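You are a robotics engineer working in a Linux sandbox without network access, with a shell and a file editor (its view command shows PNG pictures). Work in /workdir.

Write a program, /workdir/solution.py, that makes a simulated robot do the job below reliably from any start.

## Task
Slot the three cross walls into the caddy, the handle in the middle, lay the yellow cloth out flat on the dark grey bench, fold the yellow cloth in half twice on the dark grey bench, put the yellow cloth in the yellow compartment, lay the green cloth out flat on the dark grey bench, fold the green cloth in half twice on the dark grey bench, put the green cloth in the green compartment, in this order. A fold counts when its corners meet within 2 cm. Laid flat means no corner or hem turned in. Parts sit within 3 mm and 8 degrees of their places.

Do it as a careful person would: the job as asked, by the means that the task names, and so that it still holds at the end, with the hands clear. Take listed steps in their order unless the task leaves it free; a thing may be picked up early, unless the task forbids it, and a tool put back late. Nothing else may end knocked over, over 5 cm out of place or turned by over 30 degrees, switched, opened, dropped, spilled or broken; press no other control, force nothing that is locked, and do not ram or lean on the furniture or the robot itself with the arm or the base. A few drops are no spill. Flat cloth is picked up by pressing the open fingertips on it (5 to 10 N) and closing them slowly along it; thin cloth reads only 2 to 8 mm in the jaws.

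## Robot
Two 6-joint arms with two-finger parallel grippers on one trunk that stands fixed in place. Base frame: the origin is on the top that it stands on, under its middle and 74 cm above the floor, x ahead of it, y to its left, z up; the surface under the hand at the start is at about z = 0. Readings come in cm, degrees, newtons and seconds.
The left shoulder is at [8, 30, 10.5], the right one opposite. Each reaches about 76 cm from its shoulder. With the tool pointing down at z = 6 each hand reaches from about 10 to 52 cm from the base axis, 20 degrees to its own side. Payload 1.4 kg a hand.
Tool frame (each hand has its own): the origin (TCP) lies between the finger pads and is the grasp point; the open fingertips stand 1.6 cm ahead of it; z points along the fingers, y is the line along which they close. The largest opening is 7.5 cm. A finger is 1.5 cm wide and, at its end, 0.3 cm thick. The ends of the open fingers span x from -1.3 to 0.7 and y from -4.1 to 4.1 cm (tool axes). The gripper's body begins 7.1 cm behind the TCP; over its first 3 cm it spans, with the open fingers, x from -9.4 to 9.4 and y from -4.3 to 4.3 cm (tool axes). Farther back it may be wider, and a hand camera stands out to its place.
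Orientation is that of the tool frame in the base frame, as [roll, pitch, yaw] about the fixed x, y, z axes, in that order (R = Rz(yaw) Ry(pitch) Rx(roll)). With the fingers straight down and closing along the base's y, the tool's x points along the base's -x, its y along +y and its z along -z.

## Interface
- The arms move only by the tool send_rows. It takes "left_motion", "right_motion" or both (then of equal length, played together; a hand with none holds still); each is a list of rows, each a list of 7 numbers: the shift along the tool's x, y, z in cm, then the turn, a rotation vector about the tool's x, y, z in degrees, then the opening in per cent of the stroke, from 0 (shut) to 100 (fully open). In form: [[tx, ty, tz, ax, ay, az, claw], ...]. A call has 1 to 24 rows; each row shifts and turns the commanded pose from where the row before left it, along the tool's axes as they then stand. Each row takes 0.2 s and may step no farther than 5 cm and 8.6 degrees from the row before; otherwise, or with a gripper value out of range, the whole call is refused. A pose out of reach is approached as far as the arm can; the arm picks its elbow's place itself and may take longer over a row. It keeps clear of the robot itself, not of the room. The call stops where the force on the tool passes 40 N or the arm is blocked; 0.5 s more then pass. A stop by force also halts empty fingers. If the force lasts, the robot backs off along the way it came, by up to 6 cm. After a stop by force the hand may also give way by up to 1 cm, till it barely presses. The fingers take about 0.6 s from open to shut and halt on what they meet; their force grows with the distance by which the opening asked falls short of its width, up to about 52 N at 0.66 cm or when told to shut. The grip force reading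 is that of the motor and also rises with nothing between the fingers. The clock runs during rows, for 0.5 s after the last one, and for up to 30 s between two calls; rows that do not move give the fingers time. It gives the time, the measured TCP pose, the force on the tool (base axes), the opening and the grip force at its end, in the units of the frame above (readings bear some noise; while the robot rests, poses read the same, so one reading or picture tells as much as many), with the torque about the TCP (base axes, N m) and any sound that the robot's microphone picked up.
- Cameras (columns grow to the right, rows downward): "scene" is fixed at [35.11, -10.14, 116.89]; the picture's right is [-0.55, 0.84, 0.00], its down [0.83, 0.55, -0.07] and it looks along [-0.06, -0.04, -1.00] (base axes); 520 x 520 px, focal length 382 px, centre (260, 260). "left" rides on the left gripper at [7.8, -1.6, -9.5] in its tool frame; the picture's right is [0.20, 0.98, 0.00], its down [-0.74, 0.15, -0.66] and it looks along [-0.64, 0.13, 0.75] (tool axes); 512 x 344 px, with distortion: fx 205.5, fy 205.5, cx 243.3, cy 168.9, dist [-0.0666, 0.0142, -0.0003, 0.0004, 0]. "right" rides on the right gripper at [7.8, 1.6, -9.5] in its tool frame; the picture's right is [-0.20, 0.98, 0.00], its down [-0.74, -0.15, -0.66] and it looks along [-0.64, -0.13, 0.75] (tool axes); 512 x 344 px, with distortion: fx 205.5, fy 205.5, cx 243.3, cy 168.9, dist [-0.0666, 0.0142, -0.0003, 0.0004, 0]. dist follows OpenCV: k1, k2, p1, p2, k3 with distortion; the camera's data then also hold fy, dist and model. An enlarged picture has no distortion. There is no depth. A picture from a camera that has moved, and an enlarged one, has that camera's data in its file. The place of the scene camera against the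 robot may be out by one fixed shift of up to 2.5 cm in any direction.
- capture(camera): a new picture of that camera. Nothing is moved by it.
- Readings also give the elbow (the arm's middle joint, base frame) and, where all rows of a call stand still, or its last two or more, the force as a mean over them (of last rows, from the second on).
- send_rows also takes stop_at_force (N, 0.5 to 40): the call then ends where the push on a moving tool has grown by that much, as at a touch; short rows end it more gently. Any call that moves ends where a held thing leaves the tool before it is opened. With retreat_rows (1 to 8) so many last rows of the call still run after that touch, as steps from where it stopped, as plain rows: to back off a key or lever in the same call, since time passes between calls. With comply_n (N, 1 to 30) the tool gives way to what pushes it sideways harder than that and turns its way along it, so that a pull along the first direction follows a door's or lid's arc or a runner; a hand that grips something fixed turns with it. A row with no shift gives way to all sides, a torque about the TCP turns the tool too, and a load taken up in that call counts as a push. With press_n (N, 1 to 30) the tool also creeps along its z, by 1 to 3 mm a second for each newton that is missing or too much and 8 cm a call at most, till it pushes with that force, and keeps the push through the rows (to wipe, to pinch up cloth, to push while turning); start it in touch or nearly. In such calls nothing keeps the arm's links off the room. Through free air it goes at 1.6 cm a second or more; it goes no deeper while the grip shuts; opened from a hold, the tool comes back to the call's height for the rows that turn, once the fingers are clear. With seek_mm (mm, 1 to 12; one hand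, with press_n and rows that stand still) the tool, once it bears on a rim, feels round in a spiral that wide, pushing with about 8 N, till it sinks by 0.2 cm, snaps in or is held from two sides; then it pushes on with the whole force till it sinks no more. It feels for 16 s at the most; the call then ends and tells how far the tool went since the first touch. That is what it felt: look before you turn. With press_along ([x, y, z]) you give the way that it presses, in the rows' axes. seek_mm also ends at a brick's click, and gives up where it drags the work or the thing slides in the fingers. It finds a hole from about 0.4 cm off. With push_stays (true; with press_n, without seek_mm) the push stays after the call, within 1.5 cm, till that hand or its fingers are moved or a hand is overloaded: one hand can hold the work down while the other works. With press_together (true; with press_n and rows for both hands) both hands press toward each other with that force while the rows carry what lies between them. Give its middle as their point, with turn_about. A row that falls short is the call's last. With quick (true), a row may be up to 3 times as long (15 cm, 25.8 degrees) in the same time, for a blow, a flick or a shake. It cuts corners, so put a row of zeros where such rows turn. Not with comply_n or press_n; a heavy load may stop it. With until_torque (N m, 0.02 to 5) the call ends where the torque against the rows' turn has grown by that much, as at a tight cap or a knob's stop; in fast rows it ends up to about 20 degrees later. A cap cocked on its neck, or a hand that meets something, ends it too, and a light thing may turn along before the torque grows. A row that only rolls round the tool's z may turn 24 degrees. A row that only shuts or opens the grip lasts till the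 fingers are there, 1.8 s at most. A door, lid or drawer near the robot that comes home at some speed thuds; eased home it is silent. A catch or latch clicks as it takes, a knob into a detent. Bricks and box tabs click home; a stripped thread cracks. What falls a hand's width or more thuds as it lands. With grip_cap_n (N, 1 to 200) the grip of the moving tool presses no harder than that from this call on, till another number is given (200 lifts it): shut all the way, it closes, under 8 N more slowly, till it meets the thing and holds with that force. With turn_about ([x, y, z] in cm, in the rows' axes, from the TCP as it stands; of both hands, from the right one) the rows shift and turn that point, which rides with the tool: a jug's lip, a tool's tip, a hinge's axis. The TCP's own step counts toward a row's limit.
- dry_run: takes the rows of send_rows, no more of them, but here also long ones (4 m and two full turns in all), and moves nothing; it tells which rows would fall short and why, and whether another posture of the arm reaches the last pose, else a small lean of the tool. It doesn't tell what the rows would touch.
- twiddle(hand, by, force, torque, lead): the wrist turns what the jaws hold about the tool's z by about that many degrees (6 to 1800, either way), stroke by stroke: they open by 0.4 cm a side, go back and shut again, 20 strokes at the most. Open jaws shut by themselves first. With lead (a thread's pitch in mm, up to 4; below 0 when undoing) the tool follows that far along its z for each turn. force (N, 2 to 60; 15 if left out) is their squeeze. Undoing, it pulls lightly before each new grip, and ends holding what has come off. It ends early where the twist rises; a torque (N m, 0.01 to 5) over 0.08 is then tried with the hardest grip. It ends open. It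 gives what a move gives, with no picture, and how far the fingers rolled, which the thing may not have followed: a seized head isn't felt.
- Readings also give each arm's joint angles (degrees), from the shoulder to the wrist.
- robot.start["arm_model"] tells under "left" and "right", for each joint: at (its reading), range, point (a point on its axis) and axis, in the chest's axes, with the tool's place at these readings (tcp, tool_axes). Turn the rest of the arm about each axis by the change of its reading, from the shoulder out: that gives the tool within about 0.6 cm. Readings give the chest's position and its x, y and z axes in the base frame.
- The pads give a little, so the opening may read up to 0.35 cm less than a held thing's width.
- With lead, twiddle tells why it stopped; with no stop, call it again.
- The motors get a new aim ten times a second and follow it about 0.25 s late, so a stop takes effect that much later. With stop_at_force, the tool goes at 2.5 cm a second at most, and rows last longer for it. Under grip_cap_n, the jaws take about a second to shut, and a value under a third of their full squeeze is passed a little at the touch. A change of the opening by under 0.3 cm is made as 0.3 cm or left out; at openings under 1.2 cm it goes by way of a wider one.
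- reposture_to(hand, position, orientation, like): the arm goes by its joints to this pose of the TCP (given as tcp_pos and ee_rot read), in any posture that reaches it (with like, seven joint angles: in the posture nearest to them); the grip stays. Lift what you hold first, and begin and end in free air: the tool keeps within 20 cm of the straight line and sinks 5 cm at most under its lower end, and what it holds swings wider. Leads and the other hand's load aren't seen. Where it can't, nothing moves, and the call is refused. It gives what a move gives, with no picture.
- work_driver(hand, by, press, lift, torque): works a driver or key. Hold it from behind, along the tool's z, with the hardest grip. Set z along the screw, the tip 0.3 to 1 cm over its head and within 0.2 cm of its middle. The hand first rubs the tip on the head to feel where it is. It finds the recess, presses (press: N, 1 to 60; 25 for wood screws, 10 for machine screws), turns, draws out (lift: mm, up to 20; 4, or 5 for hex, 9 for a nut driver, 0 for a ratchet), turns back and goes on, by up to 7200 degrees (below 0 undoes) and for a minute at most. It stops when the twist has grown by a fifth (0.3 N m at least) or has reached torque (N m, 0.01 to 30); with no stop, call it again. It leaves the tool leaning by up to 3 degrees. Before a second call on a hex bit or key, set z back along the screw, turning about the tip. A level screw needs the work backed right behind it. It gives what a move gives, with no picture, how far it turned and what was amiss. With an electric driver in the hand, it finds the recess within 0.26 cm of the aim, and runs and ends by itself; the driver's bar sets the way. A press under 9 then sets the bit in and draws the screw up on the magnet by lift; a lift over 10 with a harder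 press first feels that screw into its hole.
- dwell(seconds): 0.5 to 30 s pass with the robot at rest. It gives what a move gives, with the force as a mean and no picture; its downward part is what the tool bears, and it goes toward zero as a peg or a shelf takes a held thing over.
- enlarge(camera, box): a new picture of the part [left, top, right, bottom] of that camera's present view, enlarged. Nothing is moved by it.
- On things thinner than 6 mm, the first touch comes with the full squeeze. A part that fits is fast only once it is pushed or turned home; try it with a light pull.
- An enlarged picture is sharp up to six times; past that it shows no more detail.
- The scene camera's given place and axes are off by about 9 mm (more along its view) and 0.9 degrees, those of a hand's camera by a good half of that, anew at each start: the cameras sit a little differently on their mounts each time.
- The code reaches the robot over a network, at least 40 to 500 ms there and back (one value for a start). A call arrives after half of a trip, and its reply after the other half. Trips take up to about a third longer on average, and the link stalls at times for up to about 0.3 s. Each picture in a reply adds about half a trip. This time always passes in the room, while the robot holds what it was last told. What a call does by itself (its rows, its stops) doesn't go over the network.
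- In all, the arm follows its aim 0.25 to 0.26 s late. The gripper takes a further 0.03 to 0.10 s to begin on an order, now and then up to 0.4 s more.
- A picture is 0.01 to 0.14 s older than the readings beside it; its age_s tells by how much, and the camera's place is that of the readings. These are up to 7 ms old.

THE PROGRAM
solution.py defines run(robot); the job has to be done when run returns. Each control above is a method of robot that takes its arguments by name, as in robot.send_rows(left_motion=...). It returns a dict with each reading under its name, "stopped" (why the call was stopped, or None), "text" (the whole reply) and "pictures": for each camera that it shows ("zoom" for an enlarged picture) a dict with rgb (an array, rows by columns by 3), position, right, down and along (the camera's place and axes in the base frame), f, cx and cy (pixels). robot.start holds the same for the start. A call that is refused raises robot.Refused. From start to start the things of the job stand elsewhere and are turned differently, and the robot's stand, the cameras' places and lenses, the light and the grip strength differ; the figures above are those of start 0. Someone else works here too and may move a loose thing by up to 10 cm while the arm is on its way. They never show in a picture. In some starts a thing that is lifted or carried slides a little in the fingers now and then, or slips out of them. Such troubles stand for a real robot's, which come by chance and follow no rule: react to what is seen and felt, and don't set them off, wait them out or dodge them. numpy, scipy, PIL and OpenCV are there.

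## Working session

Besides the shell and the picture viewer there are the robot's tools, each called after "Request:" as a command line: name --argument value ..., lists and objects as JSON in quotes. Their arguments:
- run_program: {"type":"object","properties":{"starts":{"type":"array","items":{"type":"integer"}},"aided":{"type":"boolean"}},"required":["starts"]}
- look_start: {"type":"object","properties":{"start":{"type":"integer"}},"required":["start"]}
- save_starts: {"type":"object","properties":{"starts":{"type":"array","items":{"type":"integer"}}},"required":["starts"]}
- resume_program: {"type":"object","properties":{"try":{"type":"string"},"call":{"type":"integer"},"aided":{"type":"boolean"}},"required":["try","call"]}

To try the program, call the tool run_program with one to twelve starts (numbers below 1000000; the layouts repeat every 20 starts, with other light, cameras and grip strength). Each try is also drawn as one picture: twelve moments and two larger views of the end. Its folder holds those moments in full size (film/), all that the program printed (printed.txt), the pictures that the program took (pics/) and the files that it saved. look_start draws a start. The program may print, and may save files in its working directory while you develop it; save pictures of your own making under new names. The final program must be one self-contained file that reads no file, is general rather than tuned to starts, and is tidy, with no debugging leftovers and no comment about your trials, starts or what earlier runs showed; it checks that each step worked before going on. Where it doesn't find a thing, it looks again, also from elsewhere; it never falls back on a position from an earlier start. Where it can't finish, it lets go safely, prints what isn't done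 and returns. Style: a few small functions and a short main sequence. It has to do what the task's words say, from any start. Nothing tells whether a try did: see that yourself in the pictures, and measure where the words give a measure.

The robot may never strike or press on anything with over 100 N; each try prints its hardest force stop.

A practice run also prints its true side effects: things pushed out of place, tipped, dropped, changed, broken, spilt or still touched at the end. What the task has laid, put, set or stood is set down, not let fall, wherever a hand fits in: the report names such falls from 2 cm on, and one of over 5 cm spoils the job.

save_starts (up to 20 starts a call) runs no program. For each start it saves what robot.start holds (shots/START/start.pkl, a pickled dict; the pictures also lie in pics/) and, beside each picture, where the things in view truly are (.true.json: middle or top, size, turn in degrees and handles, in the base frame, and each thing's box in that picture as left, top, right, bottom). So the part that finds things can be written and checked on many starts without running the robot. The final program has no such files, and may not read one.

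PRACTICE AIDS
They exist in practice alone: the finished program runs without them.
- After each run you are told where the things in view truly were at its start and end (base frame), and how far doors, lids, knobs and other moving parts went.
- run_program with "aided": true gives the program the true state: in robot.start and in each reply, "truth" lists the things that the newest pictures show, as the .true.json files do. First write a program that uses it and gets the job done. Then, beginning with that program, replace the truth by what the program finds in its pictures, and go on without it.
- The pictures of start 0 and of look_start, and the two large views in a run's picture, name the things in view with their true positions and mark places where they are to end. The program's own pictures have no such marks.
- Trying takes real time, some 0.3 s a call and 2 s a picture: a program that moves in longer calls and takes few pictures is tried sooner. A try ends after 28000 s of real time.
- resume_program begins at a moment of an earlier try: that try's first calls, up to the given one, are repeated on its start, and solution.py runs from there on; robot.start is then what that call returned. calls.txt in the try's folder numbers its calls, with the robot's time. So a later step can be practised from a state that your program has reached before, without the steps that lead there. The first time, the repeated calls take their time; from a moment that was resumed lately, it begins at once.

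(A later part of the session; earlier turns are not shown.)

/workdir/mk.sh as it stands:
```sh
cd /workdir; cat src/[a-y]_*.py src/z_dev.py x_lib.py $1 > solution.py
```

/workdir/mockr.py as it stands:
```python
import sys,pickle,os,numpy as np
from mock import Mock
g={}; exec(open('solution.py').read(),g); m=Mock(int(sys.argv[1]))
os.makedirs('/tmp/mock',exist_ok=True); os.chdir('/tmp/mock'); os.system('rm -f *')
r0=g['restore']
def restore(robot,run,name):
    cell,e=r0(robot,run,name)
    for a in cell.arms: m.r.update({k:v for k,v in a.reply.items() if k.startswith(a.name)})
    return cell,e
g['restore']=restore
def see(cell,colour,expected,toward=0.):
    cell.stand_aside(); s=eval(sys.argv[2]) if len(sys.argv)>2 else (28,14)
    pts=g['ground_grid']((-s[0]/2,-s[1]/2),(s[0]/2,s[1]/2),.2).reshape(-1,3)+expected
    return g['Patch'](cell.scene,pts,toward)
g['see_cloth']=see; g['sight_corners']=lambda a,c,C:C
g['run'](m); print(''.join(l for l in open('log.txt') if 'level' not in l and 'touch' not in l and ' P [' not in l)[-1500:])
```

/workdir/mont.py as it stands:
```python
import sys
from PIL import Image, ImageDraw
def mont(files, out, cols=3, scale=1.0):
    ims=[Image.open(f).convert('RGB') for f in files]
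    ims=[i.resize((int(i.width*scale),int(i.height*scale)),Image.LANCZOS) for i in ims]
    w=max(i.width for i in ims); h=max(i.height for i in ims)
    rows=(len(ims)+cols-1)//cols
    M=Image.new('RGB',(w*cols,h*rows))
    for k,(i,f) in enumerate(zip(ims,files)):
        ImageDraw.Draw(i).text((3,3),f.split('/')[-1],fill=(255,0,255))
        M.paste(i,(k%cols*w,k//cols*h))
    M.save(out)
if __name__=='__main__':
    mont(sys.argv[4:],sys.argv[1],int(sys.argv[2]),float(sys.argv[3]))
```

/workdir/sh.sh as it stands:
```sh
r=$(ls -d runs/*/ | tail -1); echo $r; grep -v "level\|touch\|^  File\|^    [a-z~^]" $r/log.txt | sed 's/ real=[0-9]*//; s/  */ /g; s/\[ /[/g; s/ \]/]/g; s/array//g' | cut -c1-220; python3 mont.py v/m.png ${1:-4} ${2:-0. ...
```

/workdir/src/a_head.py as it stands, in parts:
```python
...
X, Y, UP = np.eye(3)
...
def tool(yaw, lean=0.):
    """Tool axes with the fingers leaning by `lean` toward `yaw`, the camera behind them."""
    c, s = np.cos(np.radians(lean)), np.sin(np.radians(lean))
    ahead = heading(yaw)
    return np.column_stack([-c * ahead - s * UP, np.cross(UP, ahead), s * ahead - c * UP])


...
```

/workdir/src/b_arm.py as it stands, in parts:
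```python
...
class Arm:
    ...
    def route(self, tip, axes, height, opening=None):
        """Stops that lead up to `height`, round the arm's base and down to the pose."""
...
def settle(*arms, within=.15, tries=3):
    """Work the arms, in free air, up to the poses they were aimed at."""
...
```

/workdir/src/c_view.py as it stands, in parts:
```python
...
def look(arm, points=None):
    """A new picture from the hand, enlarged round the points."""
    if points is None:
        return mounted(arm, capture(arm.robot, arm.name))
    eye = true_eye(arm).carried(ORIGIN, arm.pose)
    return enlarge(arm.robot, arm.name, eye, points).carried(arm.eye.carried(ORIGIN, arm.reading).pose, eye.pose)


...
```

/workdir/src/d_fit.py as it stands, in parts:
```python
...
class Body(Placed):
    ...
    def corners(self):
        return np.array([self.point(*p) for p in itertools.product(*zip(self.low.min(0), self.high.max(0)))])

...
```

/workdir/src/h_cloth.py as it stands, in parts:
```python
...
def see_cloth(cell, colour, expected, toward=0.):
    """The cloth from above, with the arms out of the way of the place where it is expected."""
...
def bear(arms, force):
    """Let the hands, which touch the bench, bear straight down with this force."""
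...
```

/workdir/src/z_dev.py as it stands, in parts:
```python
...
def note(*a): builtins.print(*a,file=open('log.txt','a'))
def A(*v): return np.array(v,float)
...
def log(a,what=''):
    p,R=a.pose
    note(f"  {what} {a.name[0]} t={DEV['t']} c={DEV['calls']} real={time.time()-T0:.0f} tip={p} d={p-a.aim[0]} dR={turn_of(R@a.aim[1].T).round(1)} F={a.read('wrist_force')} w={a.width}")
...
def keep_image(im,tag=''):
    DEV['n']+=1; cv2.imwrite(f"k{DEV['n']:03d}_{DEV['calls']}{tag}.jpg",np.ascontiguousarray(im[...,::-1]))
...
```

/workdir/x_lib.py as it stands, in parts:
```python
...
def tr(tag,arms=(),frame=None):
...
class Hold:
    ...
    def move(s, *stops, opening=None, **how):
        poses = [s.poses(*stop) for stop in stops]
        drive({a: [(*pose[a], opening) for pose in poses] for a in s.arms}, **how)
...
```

View /workdir/v/m.png

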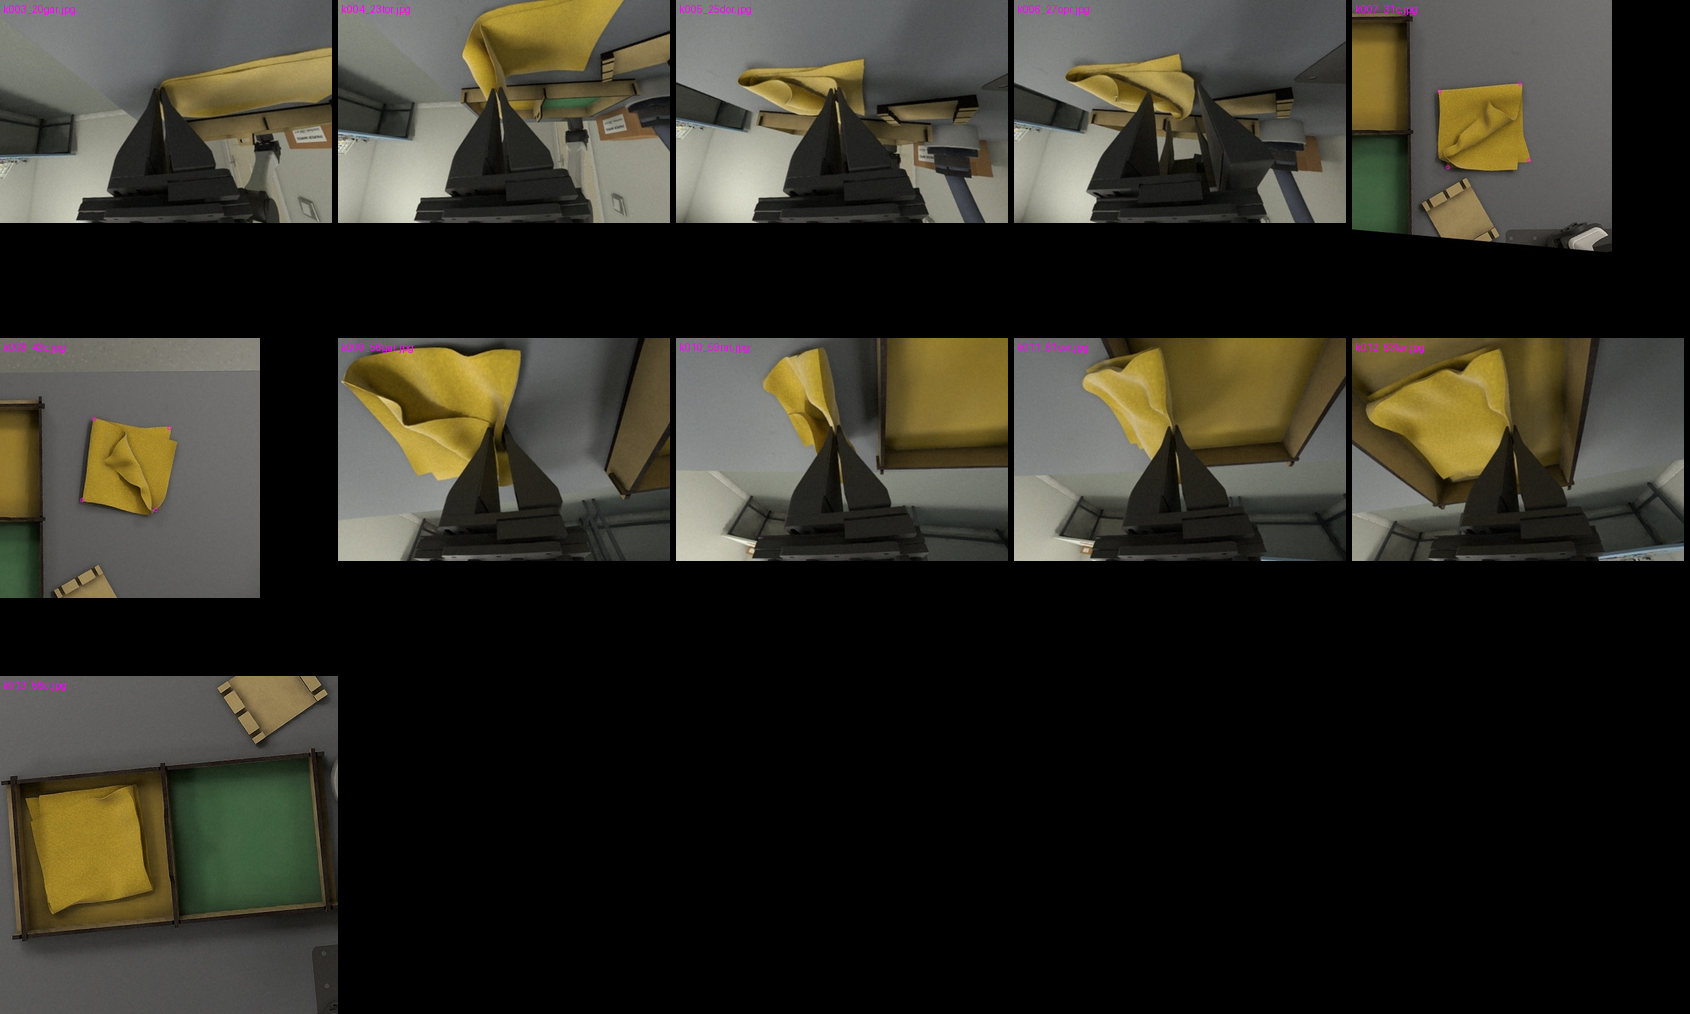

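```bash
cd /workdir && cat > e19.py <<'E'
def run(robot):
    cell,extra=restore(robot,'041_start9','twice'); colour=DEV['colour']='yellow'; DEV['v']=0
    try:
        p=extra['p']; R=cell.right; F=(p.origin,p.angle); c=p.corners[2]
        def peek():
            R.move(*R.route(c+A(5,-2,5),tool(80,35),7,7.5)); keep_image(look(R,c+A(2,1,1)+2*np.r_[np.eye(3),-np.eye(3)]).rgb,'z'); tr('peek',(),F)
        def stroke(a,b,z,force):
            a,b=[c+p.axes@A(*q,z) for q in (a,b)]; T=tool(70,0)
            R.move(*R.route(a+3*UP,T,6,0)); settle(R,tries=1); R.move((a,),step=.6)
            if force: bear([R],force)
            log(R,'on'); R.move((b,),step=.4); log(R,'slid')
            if force: bear([R],0)
            R.move((b+5*UP,),step=1.5)
        peek(); stroke((2,1),(1.9,1),.5,6); peek(); stroke((6,1.2),(-.5,1.2),.9,0); peek(); stroke((6,1.2),(0,1.2),.4,3); peek()
        see_cloth(cell,colour,p.origin)
    except Exception: note(traceback.format_exc())
E
bash mk.sh e19.py && python3 mockr.py 9 "(14,14)" | tail -3
```

```text
  on r t=45.2 c=26 real=0 tip=[ 25.81 -20.91  -0.43] d=[-0.92  0.58 -0.83] dR=[1. 1. 2.] F=[-1.1  3.  -2.4] w=0.2
  slid r t=49.0 c=27 real=0 tip=[ 19.19 -20.77   0.15] d=[-1.56  0.22 -0.25] dR=[0.4 1.3 1. ] F=[-1.1  3.  -2.4] w=0.2
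```

Request:
resume_program --try "041_start9" --call 196 --aided true

```text
start 9: the program ran to its end; ended at 401 s after 35 calls; force stops 0; side effects: none; picture: runs/046_start9/film.png
truly, at the start (base frame, cm): end wall middle [23.6, -17.8, 2.3], turned -176.0 degrees; handle wall middle [23.4, -14.6, 3.6], turned -176.0 degrees; end wall middle [23.2, -11.4, 2.3], turned -176.0 degrees; yellow cloth middle [38.0, -60.6, 0.0], its own corners [[48.3, -78.5, 0.1], [53.4, -51.4, -3.7], [28.5, -43.4, 0.1], [21.0, -70.5, 0.1]], 100% lying open; dark grey bench top [13.5, -29.0, 0.0], turned 90.0 degrees; yellow compartment top [35.4, 5.5, 0.5], turned 90.0 degrees; green cloth middle [13.1, -61.0, 0.1], its own corners [[27.7, -75.6, 0.1], [27.8, -47.5, 0.2], [-0.6, -46.9, 0.1], [-0.7, -75.0, 0.1]], 100% lying open; green compartment top [16.6, 5.5, 0.5], turned 90.0 degrees; wall rest middle [23.4, -14.6, 0.8], turned 94.0 degrees; cloth caddy middle [26.0, 5.5, 2.0], turned 90.0 degrees
truly, at the end (base frame, cm): end wall middle [44.8, 5.4, 2.3], turned -90.0 degrees; handle wall middle [26.0, 5.5, 3.6], turned -90.0 degrees; end wall middle [7.2, 5.4, 2.3], turned -90.0 degrees; yellow cloth middle [23.1, -16.4, 0.5], its own corners [[15.1, -20.8, 0.2], [15.1, -20.9, 1.9], [15.5, -21.3, 0.2], [15.6, -20.0, 0.1]], 28% lying open; dark grey bench top [13.5, -29.0, 0.0], turned 90.0 degrees; yellow compartment top [35.4, 5.5, 0.5], turned 90.0 degrees; green cloth middle [13.1, -61.0, 0.0], its own corners [[27.7, -75.6, 0.1], [27.7, -47.4, 0.1], [-0.6, -46.9, 0.1], [-0.7, -75.1, 0.1]], 100% lying open; green compartment top [16.6, 5.5, 0.5], turned 90.0 degrees; cloth caddy middle [26.0, 5.5, 2.0], turned 90.0 degrees;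 wall rest middle [11.3, -12.4, 0.8], turned 119.0 degrees
```

```bash
cd /workdir && bash sh.sh 3 0.9
```

```text
runs/046_start9/
 peek w [] d [0.4 0.9 1.8 1.8 1.8 1.9] P [-6.5 -6.9 0.2] [-5.1 -6.7 1.4] [-5.3 -7. 1.5] [-6.2 -6.1 0.1]
 on r t=352.3 c=8 tip=[22.61 -21.42 0.36] d=[-0.1 -0.06 -0.14] dR=[-0.1 -0.2 -0.2] F=[0.7 0.1 6.8] w=0.0
 slid r t=353.2 c=9 tip=[22.61 -21.41 0.37] d=[-0.01 -0.06 -0.13] dR=[-0.1 -0.2 -0.2] F=[1.2 1.4 6.] w=0.0
 peek w [] d [0.9 1. 1.4 1.6 1.6 1.9] P [-6.5 -6.9 0.2] [-6.1 -6.9 1.8] [-5.5 -7.2 0.3] [-6.3 -6.1 0.1]
 on r t=365.6 c=17 tip=[26.58 -21.48 0.95] d=[-0.14 0.02 0.05] dR=[0.1 -0.1 -0.4] F=[0.7 -0.4 1.] w=0.0
 slid r t=369.8 c=18 tip=[20.2 -21.15 0.98] d=[-0.04 -0.19 0.08] dR=[-0.2 0.4 -0.2] F=[2.8 0.1 0.1] w=0.0
 peek w [] d [0.8 0.9 1.3 1.8 1.9 2.1] P [-6.5 -6.9 0.1] [-6.6 -7. 1.9] [-5.7 -7.2 0.2] [-6.3 -6.1 0.1]
 on r t=382.1 c=26 tip=[26.66 -21.52 0.37] d=[-0.06 -0.03 -0.03] dR=[-0. -0.1 -0.4] F=[-0.3 -0.5 3.5] w=0.0
 slid r t=385.9 c=27 tip=[21.09 -21.18 0.43] d=[0.35 -0.18 0.03] dR=[-0.1 -0.5 -0.] F=[3.3 0.4 1.8] w=0.0
 peek w [] d [0.6 0.9 1.3 1.7 1.8 2.1] P [-12.1 -5.9 0.2] [-12.1 -6. 1.9] [-11.6 -6.4 0.2] [-11.7 -5.1 0.1]
 see yellow at [23.17 -16.12] -17.8 size [14.36 14.77] area 183 TRUE open 0.28 top 2.5 d [0.6 0.9 1.3 1.7 1.8 2.1] corners [14.9 -20.8 0.2] [14.9 -20.9 1.9] [15.3 -21.3 0.2] [15.4 -20. 0.1]
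```

View /workdir/v/m.png

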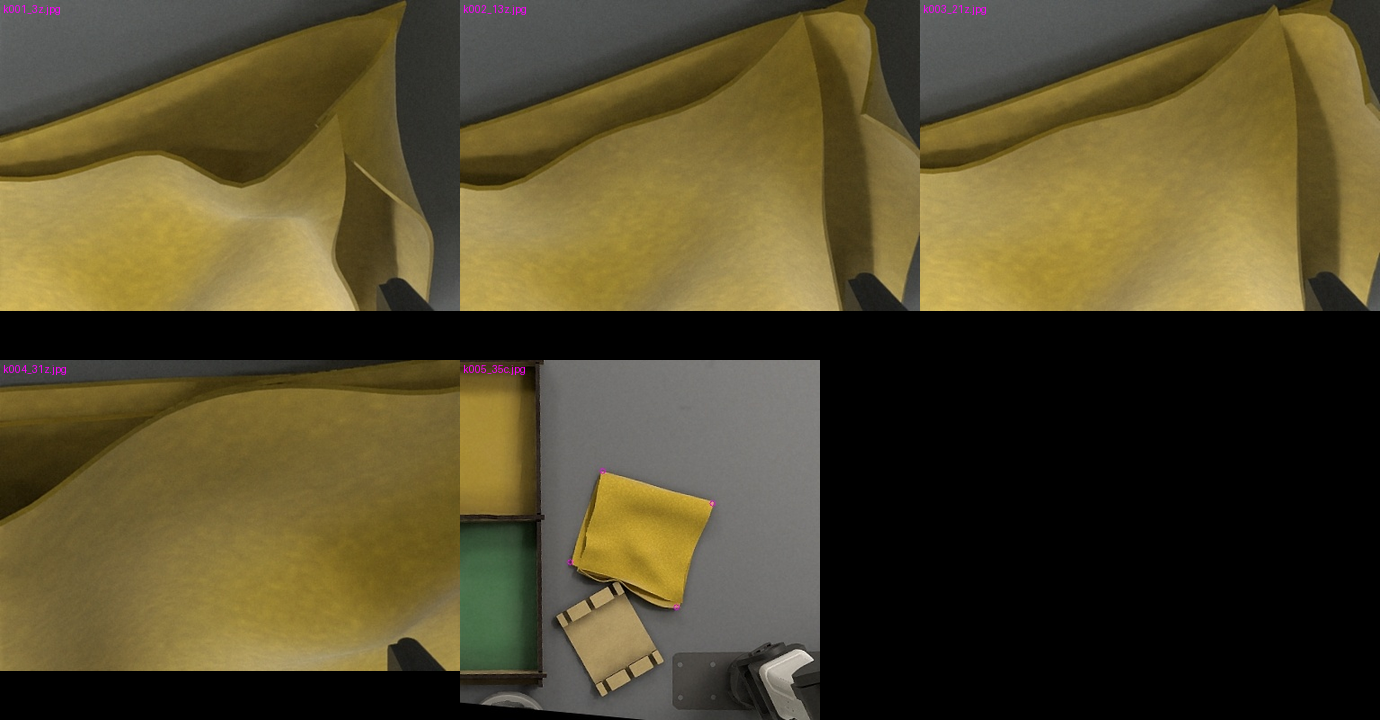

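```bash
cd /workdir && cat > e19.py <<'E'
def run(robot):
    cell,extra=restore(robot,'041_start9','twice'); colour=DEV['colour']='yellow'; DEV['v']=0
    try:
        p=extra['p']; R=cell.right; F=(p.origin,p.angle); c=p.corners[2]; k=p.corners[1]
        def peek():
            R.move(*R.route(k+A(3,-5,7),tool(40,0),7,7.5)); keep_image(look(R,k+A(2,-2,1)+3*np.r_[np.eye(3),-np.eye(3)]).rgb,'z'); tr('peek',(),F)
        def stroke(c,a,b,z,force):
            a,b=[c+p.axes@A(*q,z) for q in (a,b)]; T=tool(70,0)
            R.move(*R.route(a+3*UP,T,6,0)); settle(R,tries=1); R.move((a,),step=.6)
            R.move((b,),step=.4)
            if force: bear([R],force); log(R,'on'); bear([R],0)
            R.move((b+5*UP,),step=1.5)
        peek(); stroke(k,(2,-1),(1.9,-1),.5,6); peek(); stroke(k,(4,-1),(.5,-1),.7,6); peek(); stroke(c,(4,1),(.6,1),.7,6); peek()
        see_cloth(cell,colour,p.origin)
    except Exception: note(traceback.format_exc())
E
bash mk.sh e19.py && python3 mockr.py 9 "(14,14)" | tail -3
```

```text
  on r t=29.6 c=18 real=0 tip=[22.39 -9.06  0.15] d=[-0.84  0.42 -0.55] dR=[ 0.4 -1.2  1. ] F=[-1.1  3.  -2.4] w=0.2
  on r t=45.4 c=28 real=0 tip=[ 19.62 -20.92   0.17] d=[-1.7   0.33 -0.53] dR=[0.7 1.8 1. ] F=[-1.1  3.  -2.4] w=0.2
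```

Request:
resume_program --try "041_start9" --call 196 --aided true

```text
start 9: the program ran to its end; ended at 395 s after 35 calls; force stops 0; side effects: none; picture: runs/047_start9/film.png
truly, at the start (base frame, cm): end wall middle [23.6, -17.8, 2.3], turned -176.0 degrees; handle wall middle [23.4, -14.6, 3.6], turned -176.0 degrees; end wall middle [23.2, -11.4, 2.3], turned -176.0 degrees; yellow cloth middle [38.0, -60.6, 0.0], its own corners [[48.3, -78.5, 0.1], [53.4, -51.4, -3.7], [28.5, -43.4, 0.1], [21.0, -70.5, 0.1]], 100% lying open; dark grey bench top [13.5, -29.0, 0.0], turned 90.0 degrees; yellow compartment top [35.4, 5.5, 0.5], turned 90.0 degrees; green cloth middle [13.1, -61.0, 0.1], its own corners [[27.7, -75.6, 0.1], [27.8, -47.5, 0.2], [-0.6, -46.9, 0.1], [-0.7, -75.0, 0.1]], 100% lying open; green compartment top [16.6, 5.5, 0.5], turned 90.0 degrees; wall rest middle [23.4, -14.6, 0.8], turned 94.0 degrees; cloth caddy middle [26.0, 5.5, 2.0], turned 90.0 degrees
truly, at the end (base frame, cm): end wall middle [44.8, 5.4, 2.3], turned -90.0 degrees; handle wall middle [26.0, 5.5, 3.6], turned -90.0 degrees; end wall middle [7.2, 5.4, 2.3], turned -90.0 degrees; yellow cloth middle [26.4, -16.6, 0.4], its own corners [[19.5, -22.4, 0.1], [18.0, -22.4, 0.7], [19.5, -22.4, 0.3], [19.9, -21.6, 0.1]], 29% lying open; dark grey bench top [13.5, -29.0, 0.0], turned 90.0 degrees; yellow compartment top [35.4, 5.5, 0.5], turned 90.0 degrees; green cloth middle [13.1, -61.0, 0.0], its own corners [[27.7, -75.6, 0.1], [27.7, -47.4, 0.1], [-0.6, -46.9, 0.1], [-0.7, -75.1, 0.1]], 100% lying open; green compartment top [16.6, 5.5, 0.5], turned 90.0 degrees; cloth caddy middle [26.0, 5.5, 2.0], turned 90.0 degrees;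 wall rest middle [11.3, -12.4, 0.8], turned 119.0 degrees
```

```bash
cd /workdir && bash sh.sh 3 0.9
```

```text
runs/047_start9/
 peek w [] d [0.4 0.9 1.8 1.8 1.8 1.9] P [-6.5 -6.9 0.2] [-5.1 -6.7 1.4] [-5.3 -7. 1.5] [-6.2 -6.1 0.1]
 on r t=351.1 c=8 tip=[24.45 -9.4 0.39] d=[-0.17 0.19 -0.11] dR=[0.8 0.2 -0.2] F=[2.1 1.1 4.9] w=0.0
 peek w [] d [0.3 0.9 1.9 1.9 1.9 2.] P [-6.5 -6.9 0.2] [-5.1 -6.8 1.5] [-5.3 -7. 1.6] [-6.2 -6.1 0.1]
 on r t=366.9 c=18 tip=[23.32 -9.54 0.46] d=[0.09 -0.06 -0.24] dR=[0.1 -0.4 -0.2] F=[2.2 1.1 2.3] w=0.0
 peek w [] d [0.2 0.9 1.9 1.9 2. 2.] P [-6.5 -7. 0.2] [-5.2 -6.9 1.6] [-5.4 -7. 1.7] [-6.2 -6.2 0.1]
 on r t=382.5 c=28 tip=[20.57 -21.37 0.52] d=[-0.76 -0.12 -0.18] dR=[0.4 1.4 -0.4] F=[1. 1. 1.8] w=0.0
 peek w [] d [0.2 0.9 0.9 1.6 1.6 2.1] P [-7.6 -7.1 0.1] [-9.1 -7.2 0.7] [-7.6 -7.1 0.3] [-7.2 -6.3 0.1]
 see yellow at [26.02 -16.21] -8.3 size [15.02 14.64] area 203 TRUE open 0.29 top 2.1 d [0.2 0.9 0.9 1.6 1.6 2.1] corners [19.3 -22.3 0.1] [17.8 -22.4 0.7] [19.3 -22.3 0.3] [19.7 -21.5 0.1]
```

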